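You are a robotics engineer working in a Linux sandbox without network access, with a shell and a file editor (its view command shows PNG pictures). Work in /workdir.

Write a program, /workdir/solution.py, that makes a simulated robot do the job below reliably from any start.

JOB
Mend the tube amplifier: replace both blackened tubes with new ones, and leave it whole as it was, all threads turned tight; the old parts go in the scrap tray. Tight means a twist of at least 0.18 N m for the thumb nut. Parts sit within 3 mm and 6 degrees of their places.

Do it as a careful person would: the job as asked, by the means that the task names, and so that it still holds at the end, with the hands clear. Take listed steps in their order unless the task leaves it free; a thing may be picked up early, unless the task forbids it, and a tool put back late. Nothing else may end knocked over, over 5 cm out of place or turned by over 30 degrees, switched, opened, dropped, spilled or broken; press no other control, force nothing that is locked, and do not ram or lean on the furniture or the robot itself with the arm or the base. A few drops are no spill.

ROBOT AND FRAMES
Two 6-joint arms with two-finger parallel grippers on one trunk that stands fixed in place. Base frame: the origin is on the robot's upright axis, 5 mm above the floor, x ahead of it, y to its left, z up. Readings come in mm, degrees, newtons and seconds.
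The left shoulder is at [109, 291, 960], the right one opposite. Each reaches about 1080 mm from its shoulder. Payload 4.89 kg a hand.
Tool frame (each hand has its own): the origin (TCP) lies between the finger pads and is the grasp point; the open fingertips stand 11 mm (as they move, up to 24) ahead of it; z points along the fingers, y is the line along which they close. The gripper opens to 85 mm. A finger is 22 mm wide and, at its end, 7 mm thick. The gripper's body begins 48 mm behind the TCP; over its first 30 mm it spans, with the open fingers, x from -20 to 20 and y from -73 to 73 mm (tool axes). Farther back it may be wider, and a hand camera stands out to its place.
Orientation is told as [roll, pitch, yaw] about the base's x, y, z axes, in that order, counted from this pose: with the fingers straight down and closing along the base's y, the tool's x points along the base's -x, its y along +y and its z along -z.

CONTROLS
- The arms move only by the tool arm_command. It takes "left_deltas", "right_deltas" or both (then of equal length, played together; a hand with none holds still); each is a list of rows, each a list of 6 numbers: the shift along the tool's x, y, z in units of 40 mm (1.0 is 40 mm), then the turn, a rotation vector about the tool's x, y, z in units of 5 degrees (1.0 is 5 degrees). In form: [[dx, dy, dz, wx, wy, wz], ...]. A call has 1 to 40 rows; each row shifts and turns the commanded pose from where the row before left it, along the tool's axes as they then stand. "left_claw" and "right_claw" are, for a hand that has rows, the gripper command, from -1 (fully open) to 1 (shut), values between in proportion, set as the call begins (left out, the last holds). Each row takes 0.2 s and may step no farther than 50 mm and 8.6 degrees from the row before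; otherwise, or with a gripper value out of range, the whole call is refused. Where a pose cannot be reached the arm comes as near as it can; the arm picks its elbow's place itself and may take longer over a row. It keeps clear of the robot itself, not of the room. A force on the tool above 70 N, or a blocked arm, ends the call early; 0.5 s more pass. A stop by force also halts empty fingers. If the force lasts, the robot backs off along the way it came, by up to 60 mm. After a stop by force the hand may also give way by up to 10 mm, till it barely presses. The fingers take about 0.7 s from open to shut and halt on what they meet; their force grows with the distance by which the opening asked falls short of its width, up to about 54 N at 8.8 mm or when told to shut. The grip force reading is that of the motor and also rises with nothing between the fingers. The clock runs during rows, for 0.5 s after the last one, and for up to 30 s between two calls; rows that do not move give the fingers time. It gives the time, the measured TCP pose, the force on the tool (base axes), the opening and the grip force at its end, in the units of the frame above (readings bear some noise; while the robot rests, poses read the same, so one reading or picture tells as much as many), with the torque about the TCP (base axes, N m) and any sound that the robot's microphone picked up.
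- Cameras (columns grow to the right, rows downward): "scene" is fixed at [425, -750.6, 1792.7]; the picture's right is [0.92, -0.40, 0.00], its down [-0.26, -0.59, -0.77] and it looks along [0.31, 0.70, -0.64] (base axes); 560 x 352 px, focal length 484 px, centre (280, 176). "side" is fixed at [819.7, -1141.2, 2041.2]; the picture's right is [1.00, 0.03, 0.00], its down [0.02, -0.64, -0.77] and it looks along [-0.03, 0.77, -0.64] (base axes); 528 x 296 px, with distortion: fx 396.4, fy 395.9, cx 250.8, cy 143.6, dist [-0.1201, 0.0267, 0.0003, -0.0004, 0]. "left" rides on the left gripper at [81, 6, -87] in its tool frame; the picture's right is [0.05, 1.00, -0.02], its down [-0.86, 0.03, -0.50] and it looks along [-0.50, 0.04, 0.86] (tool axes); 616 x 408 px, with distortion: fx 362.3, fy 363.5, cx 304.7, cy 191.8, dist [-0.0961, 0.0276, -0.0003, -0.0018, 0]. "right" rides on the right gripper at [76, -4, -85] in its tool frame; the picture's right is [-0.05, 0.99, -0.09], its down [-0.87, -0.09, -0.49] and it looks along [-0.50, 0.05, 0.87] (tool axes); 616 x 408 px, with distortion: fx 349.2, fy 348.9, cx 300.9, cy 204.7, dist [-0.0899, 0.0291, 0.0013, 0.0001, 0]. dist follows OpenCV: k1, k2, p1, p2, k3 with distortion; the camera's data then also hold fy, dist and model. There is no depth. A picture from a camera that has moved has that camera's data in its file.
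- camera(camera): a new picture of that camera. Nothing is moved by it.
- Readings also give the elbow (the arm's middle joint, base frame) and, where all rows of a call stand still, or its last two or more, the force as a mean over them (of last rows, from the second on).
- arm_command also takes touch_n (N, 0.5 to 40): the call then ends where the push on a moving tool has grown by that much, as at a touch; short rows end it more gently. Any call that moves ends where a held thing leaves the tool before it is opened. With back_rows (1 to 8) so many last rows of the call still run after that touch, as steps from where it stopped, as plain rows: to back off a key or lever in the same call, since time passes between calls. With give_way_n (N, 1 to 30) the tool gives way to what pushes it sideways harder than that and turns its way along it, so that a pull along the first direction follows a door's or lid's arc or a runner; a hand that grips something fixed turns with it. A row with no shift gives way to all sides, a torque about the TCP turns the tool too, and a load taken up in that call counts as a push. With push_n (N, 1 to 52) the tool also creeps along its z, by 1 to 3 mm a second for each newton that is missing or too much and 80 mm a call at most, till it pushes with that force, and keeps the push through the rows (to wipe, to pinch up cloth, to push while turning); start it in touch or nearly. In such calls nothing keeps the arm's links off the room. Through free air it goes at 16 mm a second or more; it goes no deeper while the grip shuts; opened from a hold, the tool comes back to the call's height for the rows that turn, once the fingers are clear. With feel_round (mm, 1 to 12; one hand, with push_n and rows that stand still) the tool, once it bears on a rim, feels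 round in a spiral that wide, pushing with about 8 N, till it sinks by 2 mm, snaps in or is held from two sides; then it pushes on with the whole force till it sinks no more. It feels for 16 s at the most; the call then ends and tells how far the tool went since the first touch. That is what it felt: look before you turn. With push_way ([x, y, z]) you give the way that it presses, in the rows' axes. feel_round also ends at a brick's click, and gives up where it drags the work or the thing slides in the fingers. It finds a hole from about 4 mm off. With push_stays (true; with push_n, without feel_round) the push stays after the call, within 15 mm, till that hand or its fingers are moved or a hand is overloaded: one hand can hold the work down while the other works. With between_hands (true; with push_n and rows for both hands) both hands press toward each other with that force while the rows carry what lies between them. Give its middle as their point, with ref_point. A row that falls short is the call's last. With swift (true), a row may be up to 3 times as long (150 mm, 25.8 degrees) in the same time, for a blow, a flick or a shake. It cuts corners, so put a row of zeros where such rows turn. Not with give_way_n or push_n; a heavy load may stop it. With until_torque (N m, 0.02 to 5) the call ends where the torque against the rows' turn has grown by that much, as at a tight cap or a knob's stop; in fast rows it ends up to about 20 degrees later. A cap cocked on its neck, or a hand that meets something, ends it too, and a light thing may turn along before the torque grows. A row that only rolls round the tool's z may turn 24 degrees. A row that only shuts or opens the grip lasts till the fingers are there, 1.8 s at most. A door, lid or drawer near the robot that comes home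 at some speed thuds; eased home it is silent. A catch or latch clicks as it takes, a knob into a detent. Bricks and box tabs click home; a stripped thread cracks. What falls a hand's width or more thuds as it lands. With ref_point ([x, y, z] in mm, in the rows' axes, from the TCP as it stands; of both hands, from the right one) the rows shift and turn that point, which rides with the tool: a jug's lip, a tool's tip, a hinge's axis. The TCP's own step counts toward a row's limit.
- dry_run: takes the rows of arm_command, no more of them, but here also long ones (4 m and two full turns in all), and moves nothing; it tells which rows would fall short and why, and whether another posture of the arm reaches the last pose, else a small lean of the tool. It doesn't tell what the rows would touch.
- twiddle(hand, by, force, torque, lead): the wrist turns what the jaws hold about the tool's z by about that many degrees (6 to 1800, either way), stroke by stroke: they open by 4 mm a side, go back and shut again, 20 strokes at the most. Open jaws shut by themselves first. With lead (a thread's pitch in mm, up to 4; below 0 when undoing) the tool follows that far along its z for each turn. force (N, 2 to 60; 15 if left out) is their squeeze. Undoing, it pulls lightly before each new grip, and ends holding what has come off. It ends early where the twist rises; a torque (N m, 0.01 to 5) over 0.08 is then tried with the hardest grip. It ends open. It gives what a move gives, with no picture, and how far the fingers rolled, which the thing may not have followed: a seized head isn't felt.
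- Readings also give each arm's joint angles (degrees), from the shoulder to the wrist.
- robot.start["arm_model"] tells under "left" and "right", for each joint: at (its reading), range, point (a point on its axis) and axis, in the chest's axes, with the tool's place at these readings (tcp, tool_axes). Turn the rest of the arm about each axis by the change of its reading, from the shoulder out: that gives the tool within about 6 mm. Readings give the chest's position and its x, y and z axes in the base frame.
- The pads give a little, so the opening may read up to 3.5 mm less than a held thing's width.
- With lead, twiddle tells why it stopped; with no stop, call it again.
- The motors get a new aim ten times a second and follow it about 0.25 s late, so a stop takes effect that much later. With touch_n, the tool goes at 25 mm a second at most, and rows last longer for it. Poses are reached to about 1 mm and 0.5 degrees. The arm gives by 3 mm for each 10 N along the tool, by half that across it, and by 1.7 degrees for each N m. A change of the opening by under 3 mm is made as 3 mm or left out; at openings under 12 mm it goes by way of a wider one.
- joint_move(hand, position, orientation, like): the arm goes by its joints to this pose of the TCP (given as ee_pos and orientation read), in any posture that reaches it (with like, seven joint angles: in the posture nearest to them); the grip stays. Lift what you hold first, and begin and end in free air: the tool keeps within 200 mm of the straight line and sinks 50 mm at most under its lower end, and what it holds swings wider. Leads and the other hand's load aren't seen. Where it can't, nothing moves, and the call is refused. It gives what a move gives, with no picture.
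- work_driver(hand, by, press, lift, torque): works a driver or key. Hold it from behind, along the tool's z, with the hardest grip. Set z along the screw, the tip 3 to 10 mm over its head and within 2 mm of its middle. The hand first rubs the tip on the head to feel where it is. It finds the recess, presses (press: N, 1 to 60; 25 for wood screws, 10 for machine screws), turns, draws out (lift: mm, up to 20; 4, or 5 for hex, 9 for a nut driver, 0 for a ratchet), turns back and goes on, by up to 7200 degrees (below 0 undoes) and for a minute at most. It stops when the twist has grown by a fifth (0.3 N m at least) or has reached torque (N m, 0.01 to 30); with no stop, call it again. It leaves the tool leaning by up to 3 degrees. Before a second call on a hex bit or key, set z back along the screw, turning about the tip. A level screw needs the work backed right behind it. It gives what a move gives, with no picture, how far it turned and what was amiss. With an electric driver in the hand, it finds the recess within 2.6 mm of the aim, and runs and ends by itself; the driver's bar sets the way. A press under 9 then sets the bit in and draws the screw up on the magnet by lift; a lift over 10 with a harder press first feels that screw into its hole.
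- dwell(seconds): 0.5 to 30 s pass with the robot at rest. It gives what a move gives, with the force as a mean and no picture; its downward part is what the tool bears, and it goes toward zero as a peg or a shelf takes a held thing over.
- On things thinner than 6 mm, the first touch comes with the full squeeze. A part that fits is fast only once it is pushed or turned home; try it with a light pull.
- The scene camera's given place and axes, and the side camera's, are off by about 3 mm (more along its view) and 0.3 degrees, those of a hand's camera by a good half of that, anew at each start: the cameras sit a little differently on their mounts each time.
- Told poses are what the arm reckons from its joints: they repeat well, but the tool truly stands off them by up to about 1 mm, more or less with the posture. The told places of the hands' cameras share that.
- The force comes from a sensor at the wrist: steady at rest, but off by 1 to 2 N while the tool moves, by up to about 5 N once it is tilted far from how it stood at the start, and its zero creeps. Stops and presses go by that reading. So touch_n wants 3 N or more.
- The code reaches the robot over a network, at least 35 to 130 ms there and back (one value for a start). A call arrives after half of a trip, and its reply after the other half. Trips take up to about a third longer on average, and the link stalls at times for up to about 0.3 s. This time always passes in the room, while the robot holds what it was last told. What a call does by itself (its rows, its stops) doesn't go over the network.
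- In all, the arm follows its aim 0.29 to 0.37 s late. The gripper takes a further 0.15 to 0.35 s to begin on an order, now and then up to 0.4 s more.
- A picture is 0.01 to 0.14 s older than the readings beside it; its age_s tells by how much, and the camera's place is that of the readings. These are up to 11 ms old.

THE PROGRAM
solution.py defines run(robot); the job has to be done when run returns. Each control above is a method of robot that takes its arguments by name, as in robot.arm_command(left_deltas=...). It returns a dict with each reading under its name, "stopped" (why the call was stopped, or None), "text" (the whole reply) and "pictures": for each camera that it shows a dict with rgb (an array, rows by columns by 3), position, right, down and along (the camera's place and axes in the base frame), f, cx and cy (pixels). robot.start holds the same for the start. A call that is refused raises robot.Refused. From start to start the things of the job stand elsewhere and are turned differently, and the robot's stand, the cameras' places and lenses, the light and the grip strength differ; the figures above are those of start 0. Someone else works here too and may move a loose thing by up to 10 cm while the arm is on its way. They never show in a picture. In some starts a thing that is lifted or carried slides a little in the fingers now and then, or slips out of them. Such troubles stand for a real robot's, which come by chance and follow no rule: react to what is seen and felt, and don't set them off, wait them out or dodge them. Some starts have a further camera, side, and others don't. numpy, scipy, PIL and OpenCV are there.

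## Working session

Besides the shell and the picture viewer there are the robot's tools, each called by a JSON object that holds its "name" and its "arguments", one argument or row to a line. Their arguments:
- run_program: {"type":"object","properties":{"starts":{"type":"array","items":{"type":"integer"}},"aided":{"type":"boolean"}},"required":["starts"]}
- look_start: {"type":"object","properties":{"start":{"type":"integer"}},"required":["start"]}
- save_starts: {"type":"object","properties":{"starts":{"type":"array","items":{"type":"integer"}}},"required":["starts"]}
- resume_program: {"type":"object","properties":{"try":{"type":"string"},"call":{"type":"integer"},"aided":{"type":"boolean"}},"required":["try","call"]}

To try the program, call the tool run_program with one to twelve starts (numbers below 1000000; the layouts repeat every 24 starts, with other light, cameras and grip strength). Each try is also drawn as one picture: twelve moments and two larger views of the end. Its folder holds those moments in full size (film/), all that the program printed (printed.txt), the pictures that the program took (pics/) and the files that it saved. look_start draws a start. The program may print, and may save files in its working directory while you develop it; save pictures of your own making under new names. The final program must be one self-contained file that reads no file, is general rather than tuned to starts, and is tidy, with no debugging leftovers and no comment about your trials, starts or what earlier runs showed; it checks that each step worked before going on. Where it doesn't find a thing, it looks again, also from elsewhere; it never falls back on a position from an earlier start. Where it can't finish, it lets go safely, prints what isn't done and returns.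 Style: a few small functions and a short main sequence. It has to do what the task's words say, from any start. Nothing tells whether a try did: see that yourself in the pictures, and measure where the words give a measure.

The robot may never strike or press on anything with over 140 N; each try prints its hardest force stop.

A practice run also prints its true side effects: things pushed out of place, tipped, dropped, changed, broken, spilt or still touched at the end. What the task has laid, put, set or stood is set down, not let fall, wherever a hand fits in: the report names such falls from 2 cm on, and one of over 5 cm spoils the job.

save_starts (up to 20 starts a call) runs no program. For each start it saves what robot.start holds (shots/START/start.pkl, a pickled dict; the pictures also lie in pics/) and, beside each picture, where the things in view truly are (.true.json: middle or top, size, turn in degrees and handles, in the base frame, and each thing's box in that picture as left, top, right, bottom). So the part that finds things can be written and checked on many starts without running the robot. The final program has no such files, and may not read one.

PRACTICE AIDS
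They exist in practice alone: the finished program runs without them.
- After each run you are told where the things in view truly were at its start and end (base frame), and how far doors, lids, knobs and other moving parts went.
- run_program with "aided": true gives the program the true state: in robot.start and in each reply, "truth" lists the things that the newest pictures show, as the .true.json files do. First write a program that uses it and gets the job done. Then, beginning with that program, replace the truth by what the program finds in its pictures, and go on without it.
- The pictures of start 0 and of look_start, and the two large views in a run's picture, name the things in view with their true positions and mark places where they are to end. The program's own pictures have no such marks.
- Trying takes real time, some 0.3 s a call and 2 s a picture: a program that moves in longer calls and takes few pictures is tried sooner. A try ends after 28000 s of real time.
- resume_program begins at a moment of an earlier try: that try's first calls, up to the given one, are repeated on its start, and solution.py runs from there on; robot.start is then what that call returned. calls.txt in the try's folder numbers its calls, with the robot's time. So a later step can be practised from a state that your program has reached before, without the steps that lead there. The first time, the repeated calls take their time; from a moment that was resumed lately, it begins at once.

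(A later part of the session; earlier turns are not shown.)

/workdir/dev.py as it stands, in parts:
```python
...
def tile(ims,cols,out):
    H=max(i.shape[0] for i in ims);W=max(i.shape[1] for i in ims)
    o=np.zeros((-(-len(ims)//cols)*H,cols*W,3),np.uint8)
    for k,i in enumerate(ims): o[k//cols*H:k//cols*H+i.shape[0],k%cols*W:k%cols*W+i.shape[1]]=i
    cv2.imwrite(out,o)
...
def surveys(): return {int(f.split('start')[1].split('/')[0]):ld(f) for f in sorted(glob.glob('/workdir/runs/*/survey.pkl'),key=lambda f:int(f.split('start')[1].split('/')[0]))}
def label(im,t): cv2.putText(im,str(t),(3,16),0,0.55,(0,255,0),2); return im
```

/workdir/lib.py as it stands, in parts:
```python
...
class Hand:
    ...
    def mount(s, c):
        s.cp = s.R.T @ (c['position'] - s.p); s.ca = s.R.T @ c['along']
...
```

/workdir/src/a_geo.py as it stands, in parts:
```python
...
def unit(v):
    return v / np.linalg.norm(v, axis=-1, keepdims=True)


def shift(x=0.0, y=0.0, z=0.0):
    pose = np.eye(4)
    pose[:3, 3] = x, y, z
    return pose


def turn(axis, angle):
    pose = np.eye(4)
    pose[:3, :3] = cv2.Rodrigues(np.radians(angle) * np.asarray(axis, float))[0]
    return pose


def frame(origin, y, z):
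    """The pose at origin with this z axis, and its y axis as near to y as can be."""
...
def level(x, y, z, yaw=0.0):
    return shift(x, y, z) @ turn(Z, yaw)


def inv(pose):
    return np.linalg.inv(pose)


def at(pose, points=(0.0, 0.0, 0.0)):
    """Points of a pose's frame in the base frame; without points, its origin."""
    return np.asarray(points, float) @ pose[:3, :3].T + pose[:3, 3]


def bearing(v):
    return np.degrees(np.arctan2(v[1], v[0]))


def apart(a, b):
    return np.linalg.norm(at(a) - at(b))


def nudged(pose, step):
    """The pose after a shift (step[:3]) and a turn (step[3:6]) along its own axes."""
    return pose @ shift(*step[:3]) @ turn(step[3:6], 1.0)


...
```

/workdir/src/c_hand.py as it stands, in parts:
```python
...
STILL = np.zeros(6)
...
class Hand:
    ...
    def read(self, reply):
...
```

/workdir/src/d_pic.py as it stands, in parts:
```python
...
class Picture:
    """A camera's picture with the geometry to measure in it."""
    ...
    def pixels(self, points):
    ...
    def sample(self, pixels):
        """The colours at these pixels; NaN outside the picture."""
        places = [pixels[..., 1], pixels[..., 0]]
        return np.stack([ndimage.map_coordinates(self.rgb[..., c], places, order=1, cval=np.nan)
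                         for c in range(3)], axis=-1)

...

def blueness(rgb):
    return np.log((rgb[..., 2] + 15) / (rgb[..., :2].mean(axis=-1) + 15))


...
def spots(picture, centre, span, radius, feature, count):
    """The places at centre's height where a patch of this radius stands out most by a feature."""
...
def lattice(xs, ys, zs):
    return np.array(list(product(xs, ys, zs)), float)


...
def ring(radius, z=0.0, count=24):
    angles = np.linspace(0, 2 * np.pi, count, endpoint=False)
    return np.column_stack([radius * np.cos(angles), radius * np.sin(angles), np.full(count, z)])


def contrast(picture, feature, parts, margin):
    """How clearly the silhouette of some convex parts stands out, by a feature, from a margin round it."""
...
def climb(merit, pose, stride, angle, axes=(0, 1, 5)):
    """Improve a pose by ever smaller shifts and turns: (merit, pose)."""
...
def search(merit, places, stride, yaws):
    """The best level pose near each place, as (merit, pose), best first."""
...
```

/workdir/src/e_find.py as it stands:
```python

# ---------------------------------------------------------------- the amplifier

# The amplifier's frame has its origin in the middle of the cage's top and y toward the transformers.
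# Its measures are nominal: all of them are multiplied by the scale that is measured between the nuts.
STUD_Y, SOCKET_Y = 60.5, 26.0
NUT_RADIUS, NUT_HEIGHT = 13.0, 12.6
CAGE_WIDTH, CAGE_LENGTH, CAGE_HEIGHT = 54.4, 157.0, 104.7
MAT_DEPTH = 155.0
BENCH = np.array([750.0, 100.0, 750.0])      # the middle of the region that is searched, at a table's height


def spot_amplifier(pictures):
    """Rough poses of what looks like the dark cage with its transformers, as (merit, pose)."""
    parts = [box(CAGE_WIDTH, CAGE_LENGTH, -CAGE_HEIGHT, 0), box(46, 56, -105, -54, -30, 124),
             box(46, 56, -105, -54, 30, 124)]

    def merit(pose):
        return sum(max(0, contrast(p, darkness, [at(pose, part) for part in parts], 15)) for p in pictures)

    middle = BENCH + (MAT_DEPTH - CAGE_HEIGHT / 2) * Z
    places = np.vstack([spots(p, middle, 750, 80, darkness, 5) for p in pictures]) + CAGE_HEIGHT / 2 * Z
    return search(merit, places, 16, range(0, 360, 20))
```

View /workdir/v/a.png

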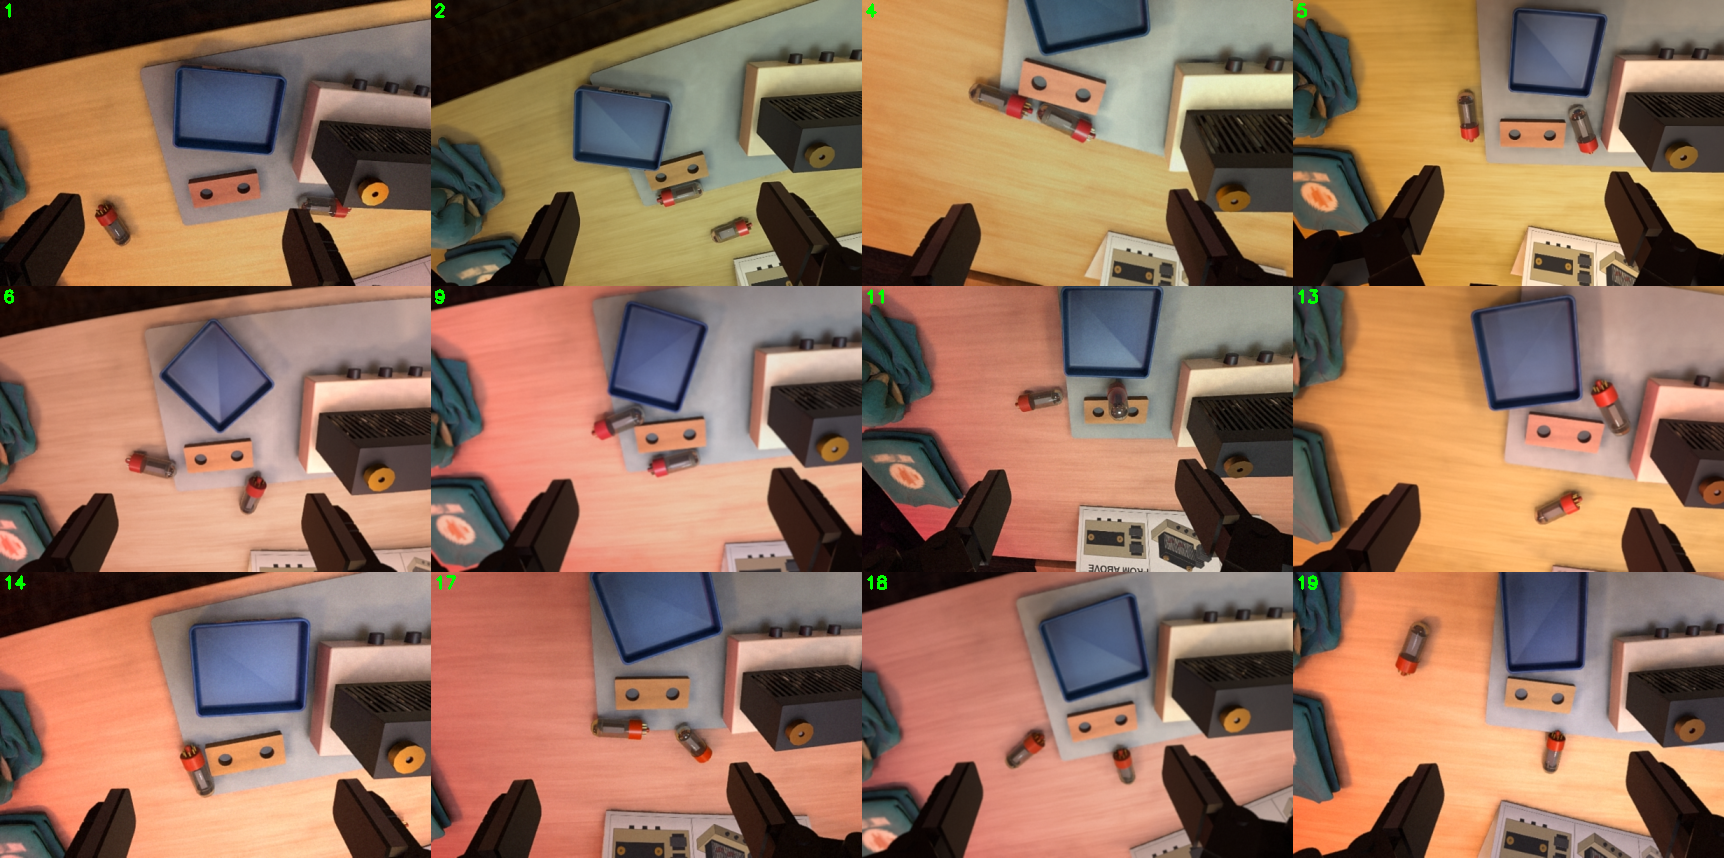

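```bash
cd /workdir
python3 -c "
from dev import *
S=surveys(); ims=[]; im2=[]
def crop(d,P,w,h):
    u=Picture(d).pixels(P).astype(int); return cv2.copyMakeBorder(d['rgb'][:,:,::-1],h,h,w,w,0)[u[1]:u[1]+2*h,u[0]:u[0]+2*w].copy()
for s,d in S.items():
    for k in ('nut0','nut1','nut2'):
        for t in d['truth0']:
            if t['name']=='thumb nut': ims.append(crop(d[k],t['centre'],45,45))
    label(ims[-6],s)
    T=sorted([t for t in d['truth0'] if t['name'].startswith('red')],key=lambda t:-t['centre'][1])
    for k,t in enumerate(T):
        for a in 'ab': im2.append(label(crop(d[f'tube{k}{a}'],t['centre'],85,75),s))
tile(ims,18,'v/a.png');tile(im2,8,'v/b.png')
"
```

```text
(no output)
```

View /workdir/v/a.png

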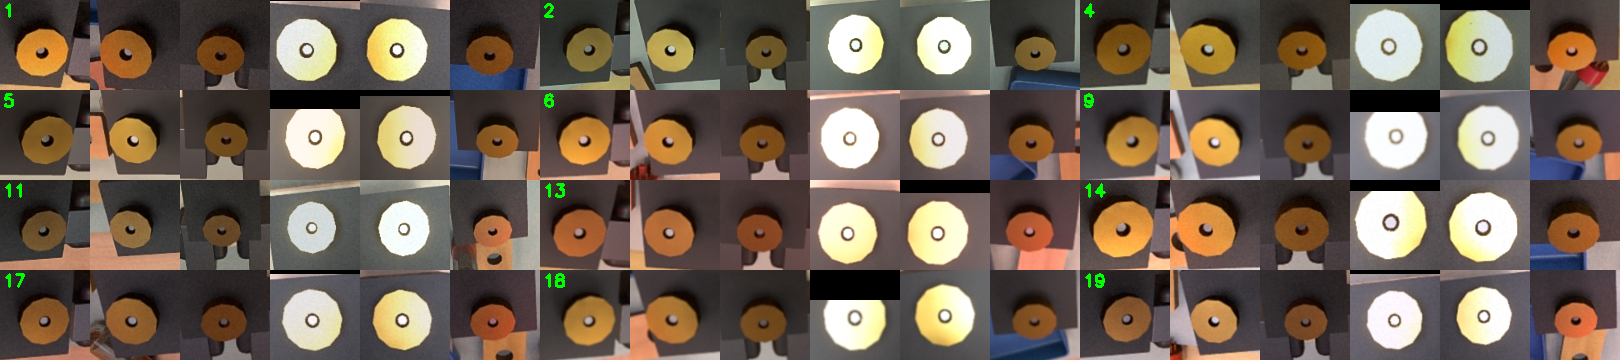

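View /workdir/v/b.png

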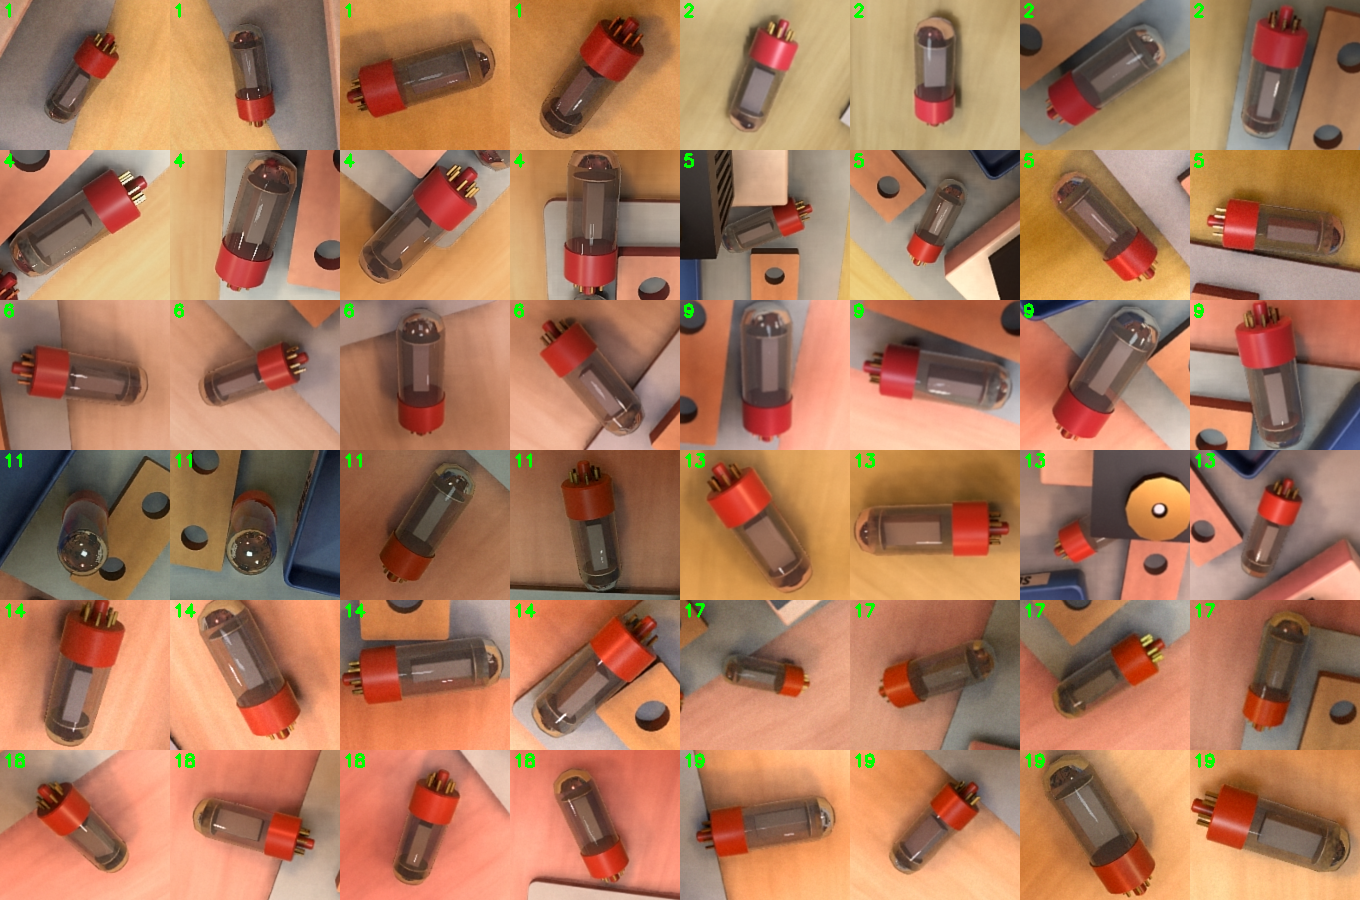

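```bash
cd /workdir; cat >> src/d_pic.py <<'E'

# An outline is an array of short strokes (n x 2 points) that lie along a thing's edges.

def strokes(points, closed=True):
    pairs = np.stack([points, np.roll(points, -1, axis=0)], axis=1)
    return pairs if closed else pairs[:-1]


def circle(radius, z=0.0, y=0.0, count=36):
    return strokes(ring(radius / np.cos(np.pi / count), z, count) + y * Y)


def line(start, end, count):
    return strokes(np.linspace(start, end, count + 1), closed=False)


def rectangle(width, length, z=0.0, corner=5.0):
    x, y = width / 2, length / 2
    return np.vstack([side for k in (-1, 1) for side in (
        line((k * x, corner - y, z), (k * x, y - corner, z), int(length / 4)),
        line((corner - x, k * y, z), (x - corner, k * y, z), int(width / 3)))])


def across(picture, outline):
    """The pixels at the middles of the strokes, and the directions square to them."""
    ends = picture.pixels(outline)
    return ends.mean(axis=-2), unit((ends[..., 1, :] - ends[..., 0, :])[..., ::-1] * [1, -1] + 1e-9)


def edge_strength(picture, pixels, normals):
    sides = [np.sqrt(picture.sample(pixels + k * normals)) for k in (-1, 1)]
    return np.nan_to_num(np.linalg.norm(sides[1] - sides[0], axis=-1))


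def nearest_edges(picture, outline, reach):
    """For each stroke the best edge within reach (mm): its pixel, the normal and a weight."""
    middles, normals = across(picture, outline)
    span = max(2.5, reach * picture.matrix[0, 0] / np.linalg.norm(outline.mean(axis=(0, 1)) - at(picture.pose)))
    offsets = np.linspace(-span, span, 2 * int(4 * span) + 1)
    strength = edge_strength(picture, middles[:, None] + offsets[:, None] * normals[:, None], normals[:, None])
    strength = ndimage.gaussian_filter1d(strength, 1.5, axis=1)
    peaks = np.pad((strength[:, 1:-1] > strength[:, :-2]) & (strength[:, 1:-1] >= strength[:, 2:]), ((0, 0), (1, 1)))
    merit = peaks * np.sqrt(strength) * np.exp(-0.7 * (offsets / span) ** 2)
    inside = np.all((middles > span + 2) & (middles < np.array(picture.rgb.shape[1::-1]) - span - 3), axis=1)
    weights = inside * np.clip((merit.max(axis=1) - 0.5) / 0.7, 0, 1)
    return middles + offsets[merit.argmax(axis=1), None] * normals, normals, weights


def fit(pictures, outline_from, pose, give, reaches=(4.0, 2.5, 1.5, 0.8)):
    """Fit a pose to the edges in the pictures: (share of the outline that lies on edges, pose).

    outline_from(eye) gives the outline seen from a point; give tells how far each axis may be off.
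    """
    start, give = pose, np.array(give, float)
    free, step = give > 0, np.zeros(6)
    for reach in reaches:
        outlines = [outline_from(at(inv(pose), at(picture.pose))) for picture in pictures]
        edges = [nearest_edges(p, at(pose, outline), reach) for p, outline in zip(pictures, outlines)]
        weights = np.concatenate([edge[2] for edge in edges])

        def misses(values):
            step[free] = values * give[free]
            return np.concatenate([((p.pixels(at(nudged(start, step), outline.mean(axis=1))) - edge[0]) * edge[1]).sum(1)
                                   for p, outline, edge in zip(pictures, outlines, edges)])

        values = least_squares(lambda v: np.r_[misses(v) * weights, np.tile(v, 9) / 3], step[free] / give[free],
                               loss="cauchy", f_scale=max(0.7, reach * 0.7)).x
        share = np.mean((np.abs(misses(values)) < 1.3) & (weights > 0.2))
        pose = nudged(start, step)
    return share, pose


def sweep(picture, outline, pose, span):
    """The pose, shifted along its x and y by up to span, at which the outline lies best on edges."""
    ticks = np.arange(-span, span + 0.4, 0.8)
    shifts = lattice(ticks, ticks, [0])
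    strength = edge_strength(picture, *across(picture, at(pose, outline + shifts[:, None, None])))
    return pose @ shift(*shifts[np.sqrt(np.minimum(strength, 3)).mean(axis=1).argmax()])

E
cat >> src/e_find.py <<'E'

def nut_outline(scale):
    return np.vstack([circle(0.975 * NUT_RADIUS * scale), circle(3.1, count=12)])


def nut_in(picture, near, scale, span):
    """The top of the nut that is seen within span of a point, at that height: (share, pose)."""
    outline = nut_outline(scale)
    pose = sweep(picture, outline, level(*near), span)
    return fit([picture], lambda eye: outline, pose, [3, 3, 0, 0, 0, 0], (2.0, 1.5))


def triangulate(pictures, sightings, points):
    """Points that were sighted in every picture, together with the camera's error on its mount."""
    count, usual = np.size(points), np.array([1.2, 1.2, 2.0, 0.15, 0.15, 0.15])

    def misses(values):
        for picture in pictures:
            picture.pose = nudged(picture.told, values[count:] * usual)
        pixels = [picture.pixels(values[:count].reshape(-1, 3)) for picture in pictures]
        return np.r_[np.ravel(np.subtract(pixels, sightings)) / 0.3, values[count:]]

    values = least_squares(misses, np.r_[np.ravel(points), STILL]).x
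    return values[:count].reshape(-1, 3), values[count:] * usual, np.abs(misses(values)).max()


# ---------------------------------------------------------------- tubes

# A tube's frame has its origin in the underside of the red base and z toward the glass top.
BASE_RADIUS, BASE_HEIGHT, GLASS_RADIUS, TUBE_HEIGHT, SPIGOT = 15.6, 19.0, 14.4, 75.0, 12.0


def tube_outline(scale):
    def seen_from(eye):
        eye = eye / scale
        distance, parts = max(np.hypot(*eye[:2]), BASE_RADIUS + 1), []
        for radius, low, high, count in ((BASE_RADIUS, 1.5, BASE_HEIGHT - 1, 12),
                                         (GLASS_RADIUS, BASE_HEIGHT + 3, TUBE_HEIGHT - GLASS_RADIUS, 16)):
            x = radius ** 2 / distance
            y = np.sqrt(radius ** 2 - x ** 2)
            parts += [line((x, k * y, low), (x, k * y, high), count) for k in (-1, 1)]
        for rim in (circle(BASE_RADIUS - 0.3), circle(BASE_RADIUS - 0.3, BASE_HEIGHT)):
            parts.append(rim[rim[:, :, 0].min(axis=1) > 2])
        centre = (TUBE_HEIGHT - GLASS_RADIUS) * Z
        dome = at(frame(centre, Y, [distance, 0, eye[2]] - centre), circle(GLASS_RADIUS))
        parts.append(dome[dome[:, :, 2].min(axis=1) > centre[2]])
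        return at(turn(Z, bearing(eye)), np.vstack(parts)) * scale
    return seen_from


def tube_merit(pictures, scale):
    """How much a pose looks like a red base with a dim glass bulb on it."""
    base = np.vstack([ring(BASE_RADIUS, z, 12) for z in (0, BASE_HEIGHT)]) * scale
    glass = np.vstack([ring(r, z, 12) for r, z in ((13, BASE_HEIGHT), (13, TUBE_HEIGHT - 10), (6, TUBE_HEIGHT - 1))]) * scale

    def merit(pose):
        return np.mean([np.sqrt(max(0.01, contrast(p, redness, [at(pose, base)], 5))
                                * max(0.01, contrast(p, dimness, [at(pose, base), at(pose, glass)], 6))) for p in pictures])
    return merit


def spot_tubes(pictures, near, span, scale):
    """Rough poses of lying or standing new tubes round a point on the bench, as (merit, pose)."""
    merit, found = tube_merit(pictures, scale), []
    places = np.vstack([spots(p, near + 13 * Z, span, 17, redness, 3 + span // 60) for p in pictures])
    middle = shift(z=-BASE_HEIGHT * scale / 2)
    for stance, yaws in ((turn(Y, 90) @ middle, range(0, 360, 20)), (shift(z=10) @ middle, [0])):
        found += [(value, pose @ stance) for value, pose in search(lambda p: merit(p @ stance), places, 4, yaws)]
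    found.sort(key=lambda f: -f[0])
    return [f for i, f in enumerate(found) if all(apart(f[1], better[1]) > 25 for better in found[:i])]


def fit_tube(pictures, pose, scale):
    pose = climb(tube_merit(pictures, scale), pose, 3, 6, (0, 1, 2, 3, 4))[1]
    return fit(pictures, tube_outline(scale), pose, [4, 4, 4, 8, 8, 0], (3.0, 2.0, 1.2, 0.8))

E
python3 - <<'E'
s=open('/workdir/src/d_pic.py').read()
s=s.replace('''def blueness''','''def dimness(rgb):
    return -np.log(rgb[..., 1] + 15)


def blueness''')
open('/workdir/src/d_pic.py','w').write(s)
E
cat > t4.py <<'E'
from dev import *
import time
cal={}
for s,d in surveys().items():
    T=d['truth0'][0]; N=np.array([t['centre'][:2]+[t['foot_top_z'][1]] for t in d['truth0'] if t['name']=='thumb nut'])
    m,amp=spot_amplifier([Picture(d['amp'])])[0]
    P=[Picture(d[f'nut{k}']) for k in range(3)]
    pts=at(amp,[[0,STUD_Y,13],[0,-STUD_Y,13]])
    F=[[nut_in(p,q,1.0,22) for q in pts] for p in P]
    x,le,e=triangulate(P,[[p.pixels(at(f[1])) for f in ff] for p,ff in zip(P,F)],pts)
    sc=np.linalg.norm(x[0]-x[1])/121
    A=frame(x.mean(0)-13.5*Z,x[0]-x[1],Z)
    sh,C=fit(P,lambda e:rectangle(CAGE_WIDTH*sc,CAGE_LENGTH*sc),A,[.5,.5,2,0,0,.5],(2,1))
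    cal[s]=(le,sc,C)
    print(s,f'{m:.1f} {min(f[0] for ff in F for f in ff):.2f} {e:.1f}',(x-N).round(1).ravel(),le,f"{sc:.3f} {T['size'][0]/157:.3f} {sh:.2f}",(at(C)-[*at(A)[:2],T['foot_top_z'][1]]).round(1))
pickle.dump(cal,open('cal.pkl','wb'))
E
python3 t4.py
```

```text
1 1.0 0.56 1.8 [-1.3 -1.3  5.1  0.3  1.6  4.9] [ 2.21  0.25  0.61 -0.01  0.19  0.03] 0.940 0.975 0.85 [-0.1 -0.   5.6]
2 1.5 0.33 1.7 [-0.4  0.4  2.7 -0.6 -0.5  1.8] [ 0.59  0.05 -0.23 -0.11  0.01 -0.01] 0.963 0.962 0.90 [-0.   0.   1.9]
4 1.7 0.33 2.5 [-0.5 -0.6 -1.5  0.2 -0.4 -1.6] [ 2.22 -0.46 -0.13 -0.11  0.07 -0.02] 1.024 1.032 0.78 [ 0. -0. -1.]
5 1.4 0.48 1.2 [ 0.3 -0.2 -1.6  0.3  0.4 -0. ] [-0.24 -0.13 -0.07  0.01  0.03  0.02] 1.004 1.013 0.78 [-0.  -0.2 -0.6]
6 1.2 0.83 1.9 [-0.7 -0.7  2.4 -0.2  0.5  2.1] [ 2.3   0.04 -0.46  0.04  0.08 -0.01] 0.984 0.994 0.83 [-0.1 -0.2  2.8]
9 1.5 0.77 0.7 [-0.2 -0.3  2.   0.7  0.4  2.1] [-0.76  0.08  0.11  0.02 -0.04 -0.  ] 0.995 1.006 0.82 [-0.1  0.4  2.8]
11 1.6 0.35 4.0 [-0.3 -1.   2.6 -1.1  0.9  3.1] [ 2.31  0.12  0.05 -0.13 -0.01 -0.05] 0.937 0.955 0.92 [ 0.4 -0.1  2.1]
13 1.2 0.29 11.7 [ 1.2 -2.4  2.4 -1.9 -0.6  2. ] [ 3.02 -0.28 -1.08  0.09  0.08  0.04] 0.924 0.962 0.84 [0.6 0.8 2.9]
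14 1.2 0.00 80.4 [ 145.3 -261.8   26.7  133.8 -134.1  -27.7] [-9.66  1.65  2.26 -1.62  0.53  0.51] 0.581 1.019 0.01 [ 0.1  0.  -0.4]
17 1.5 0.33 1.2 [-0.3 -1.   2.7 -0.2  1.4  2.2] [ 1.38 -0.15  0.15 -0.05  0.07 -0.  ] 0.933 0.962 0.86 [-0.   0.   2.3]
18 1.3 0.73 0.7 [ 0.9  0.5  0.3 -0.1  0.4 -0.2] [ 0.8  -0.07 -0.06  0.    0.01 -0.01] 0.958 0.962 0.79 [0.1 0.4 0.1]
19 1.3 0.27 3.0 [-0.5 -0.4  3.  -0.8  1.7  3.2] [ 0.45 -0.02 -0.3  -0.16  0.09  0.04] 0.959 0.981 0.90 [-0.1  0.1  3.9]
```

```bash
cd /workdir && ls -la . src runs | head -100
```

```text
.:
total 108
drwxr-xr-x  8 agent agent  4096 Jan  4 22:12 .
drwxr-xr-x 22 root  root   4096 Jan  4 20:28 ..
-rw-r--r--  1 agent agent  3265 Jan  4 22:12 cal.pkl
-rw-r--r--  1 agent agent  1312 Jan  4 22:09 dev.py
-rw-r--r--  1 agent agent   460 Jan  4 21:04 dump.py
-rw-r--r--  1 agent agent  2055 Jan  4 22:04 e1.py
-rw-r--r--  1 agent agent   648 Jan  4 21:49 geo.py
-rw-r--r--  1 agent agent  2899 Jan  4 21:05 lib.py
-rw-r--r--  1 agent agent   730 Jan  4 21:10 mont.py
drwxr-xr-x  2 agent agent  4096 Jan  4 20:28 pics
drwxr-xr-x 26 agent agent  4096 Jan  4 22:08 runs
drwxr-xr-x 24 agent agent  4096 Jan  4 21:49 shots
-rw-r--r--  1 agent agent 20443 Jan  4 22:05 solution.py
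drwxr-xr-x  2 agent agent  4096 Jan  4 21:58 src
drwxr-xr-x  3 agent agent  4096 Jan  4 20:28 start0
-rw-r--r--  1 agent agent   700 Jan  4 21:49 strip.py
-rw-r--r--  1 agent agent  2032 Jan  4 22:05 survey_exp.py
-rw-r--r--  1 agent agent  1308 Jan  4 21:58 t1.py
-rw-r--r--  1 agent agent   594 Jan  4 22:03 t2.py
-rw-r--r--  1 agent agent   647 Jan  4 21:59 t3.py
-rw-r--r--  1 agent agent   889 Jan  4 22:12 t4.py
drwxr-xr-x  2 agent agent  4096 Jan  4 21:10 v

runs:
total 104
drwxr-xr-x 26 agent agent 4096 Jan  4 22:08 .
drwxr-xr-x  8 agent agent 4096 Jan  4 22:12 ..
drwxr-xr-x  4 agent agent 4096 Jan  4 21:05 002_start0
drwxr-xr-x  4 agent agent 4096 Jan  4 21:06 003_start0
drwxr-xr-x  4 agent agent 4096 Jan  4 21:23 004_start0
drwxr-xr-x  4 agent agent 4096 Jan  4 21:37 005_start0
drwxr-xr-x  4 agent agent 4096 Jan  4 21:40 006_start0
drwxr-xr-x  4 agent agent 4096 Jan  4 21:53 008_start0
drwxr-xr-x  4 agent agent 4096 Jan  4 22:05 009_start1
drwxr-xr-x  4 agent agent 4096 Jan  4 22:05 009_start13
drwxr-xr-x  4 agent agent 4096 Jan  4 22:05 009_start14
drwxr-xr-x  4 agent agent 4096 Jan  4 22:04 009_start2
drwxr-xr-x  4 agent agent 4096 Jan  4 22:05 009_start5
drwxr-xr-x  4 agent agent 4096 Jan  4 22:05 009_start6
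drwxr-xr-x  4 agent agent 4096 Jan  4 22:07 010_start1
drwxr-xr-x  4 agent agent 4096 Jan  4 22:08 010_start11
drwxr-xr-x  4 agent agent 4096 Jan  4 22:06 010_start13
drwxr-xr-x  4 agent agent 4096 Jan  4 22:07 010_start14
drwxr-xr-x  4 agent agent 4096 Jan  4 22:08 010_start17
drwxr-xr-x  4 agent agent 4096 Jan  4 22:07 010_start18
drwxr-xr-x  4 agent agent 4096 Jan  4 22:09 010_start19
drwxr-xr-x  4 agent agent 4096 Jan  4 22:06 010_start2
drwxr-xr-x  4 agent agent 4096 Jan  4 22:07 010_start4
drwxr-xr-x  4 agent agent 4096 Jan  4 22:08 010_start5
drwxr-xr-x  4 agent agent 4096 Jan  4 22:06 010_start6
drwxr-xr-x  4 agent agent 4096 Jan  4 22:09 010_start9

src:
total 44
drwxr-xr-x 2 agent agent 4096 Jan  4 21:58 .
drwxr-xr-x 8 agent agent 4096 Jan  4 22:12 ..
-rw-r--r-- 1 agent agent 1870 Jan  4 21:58 a_geo.py
-rw-r--r-- 1 agent agent 4041 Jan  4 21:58 b_arm.py
-rw-r--r-- 1 agent agent 5560 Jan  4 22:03 c_hand.py
-rw-r--r-- 1 agent agent 9732 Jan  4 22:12 d_pic.py
-rw-r--r-- 1 agent agent 4964 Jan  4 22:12 e_find.py
```

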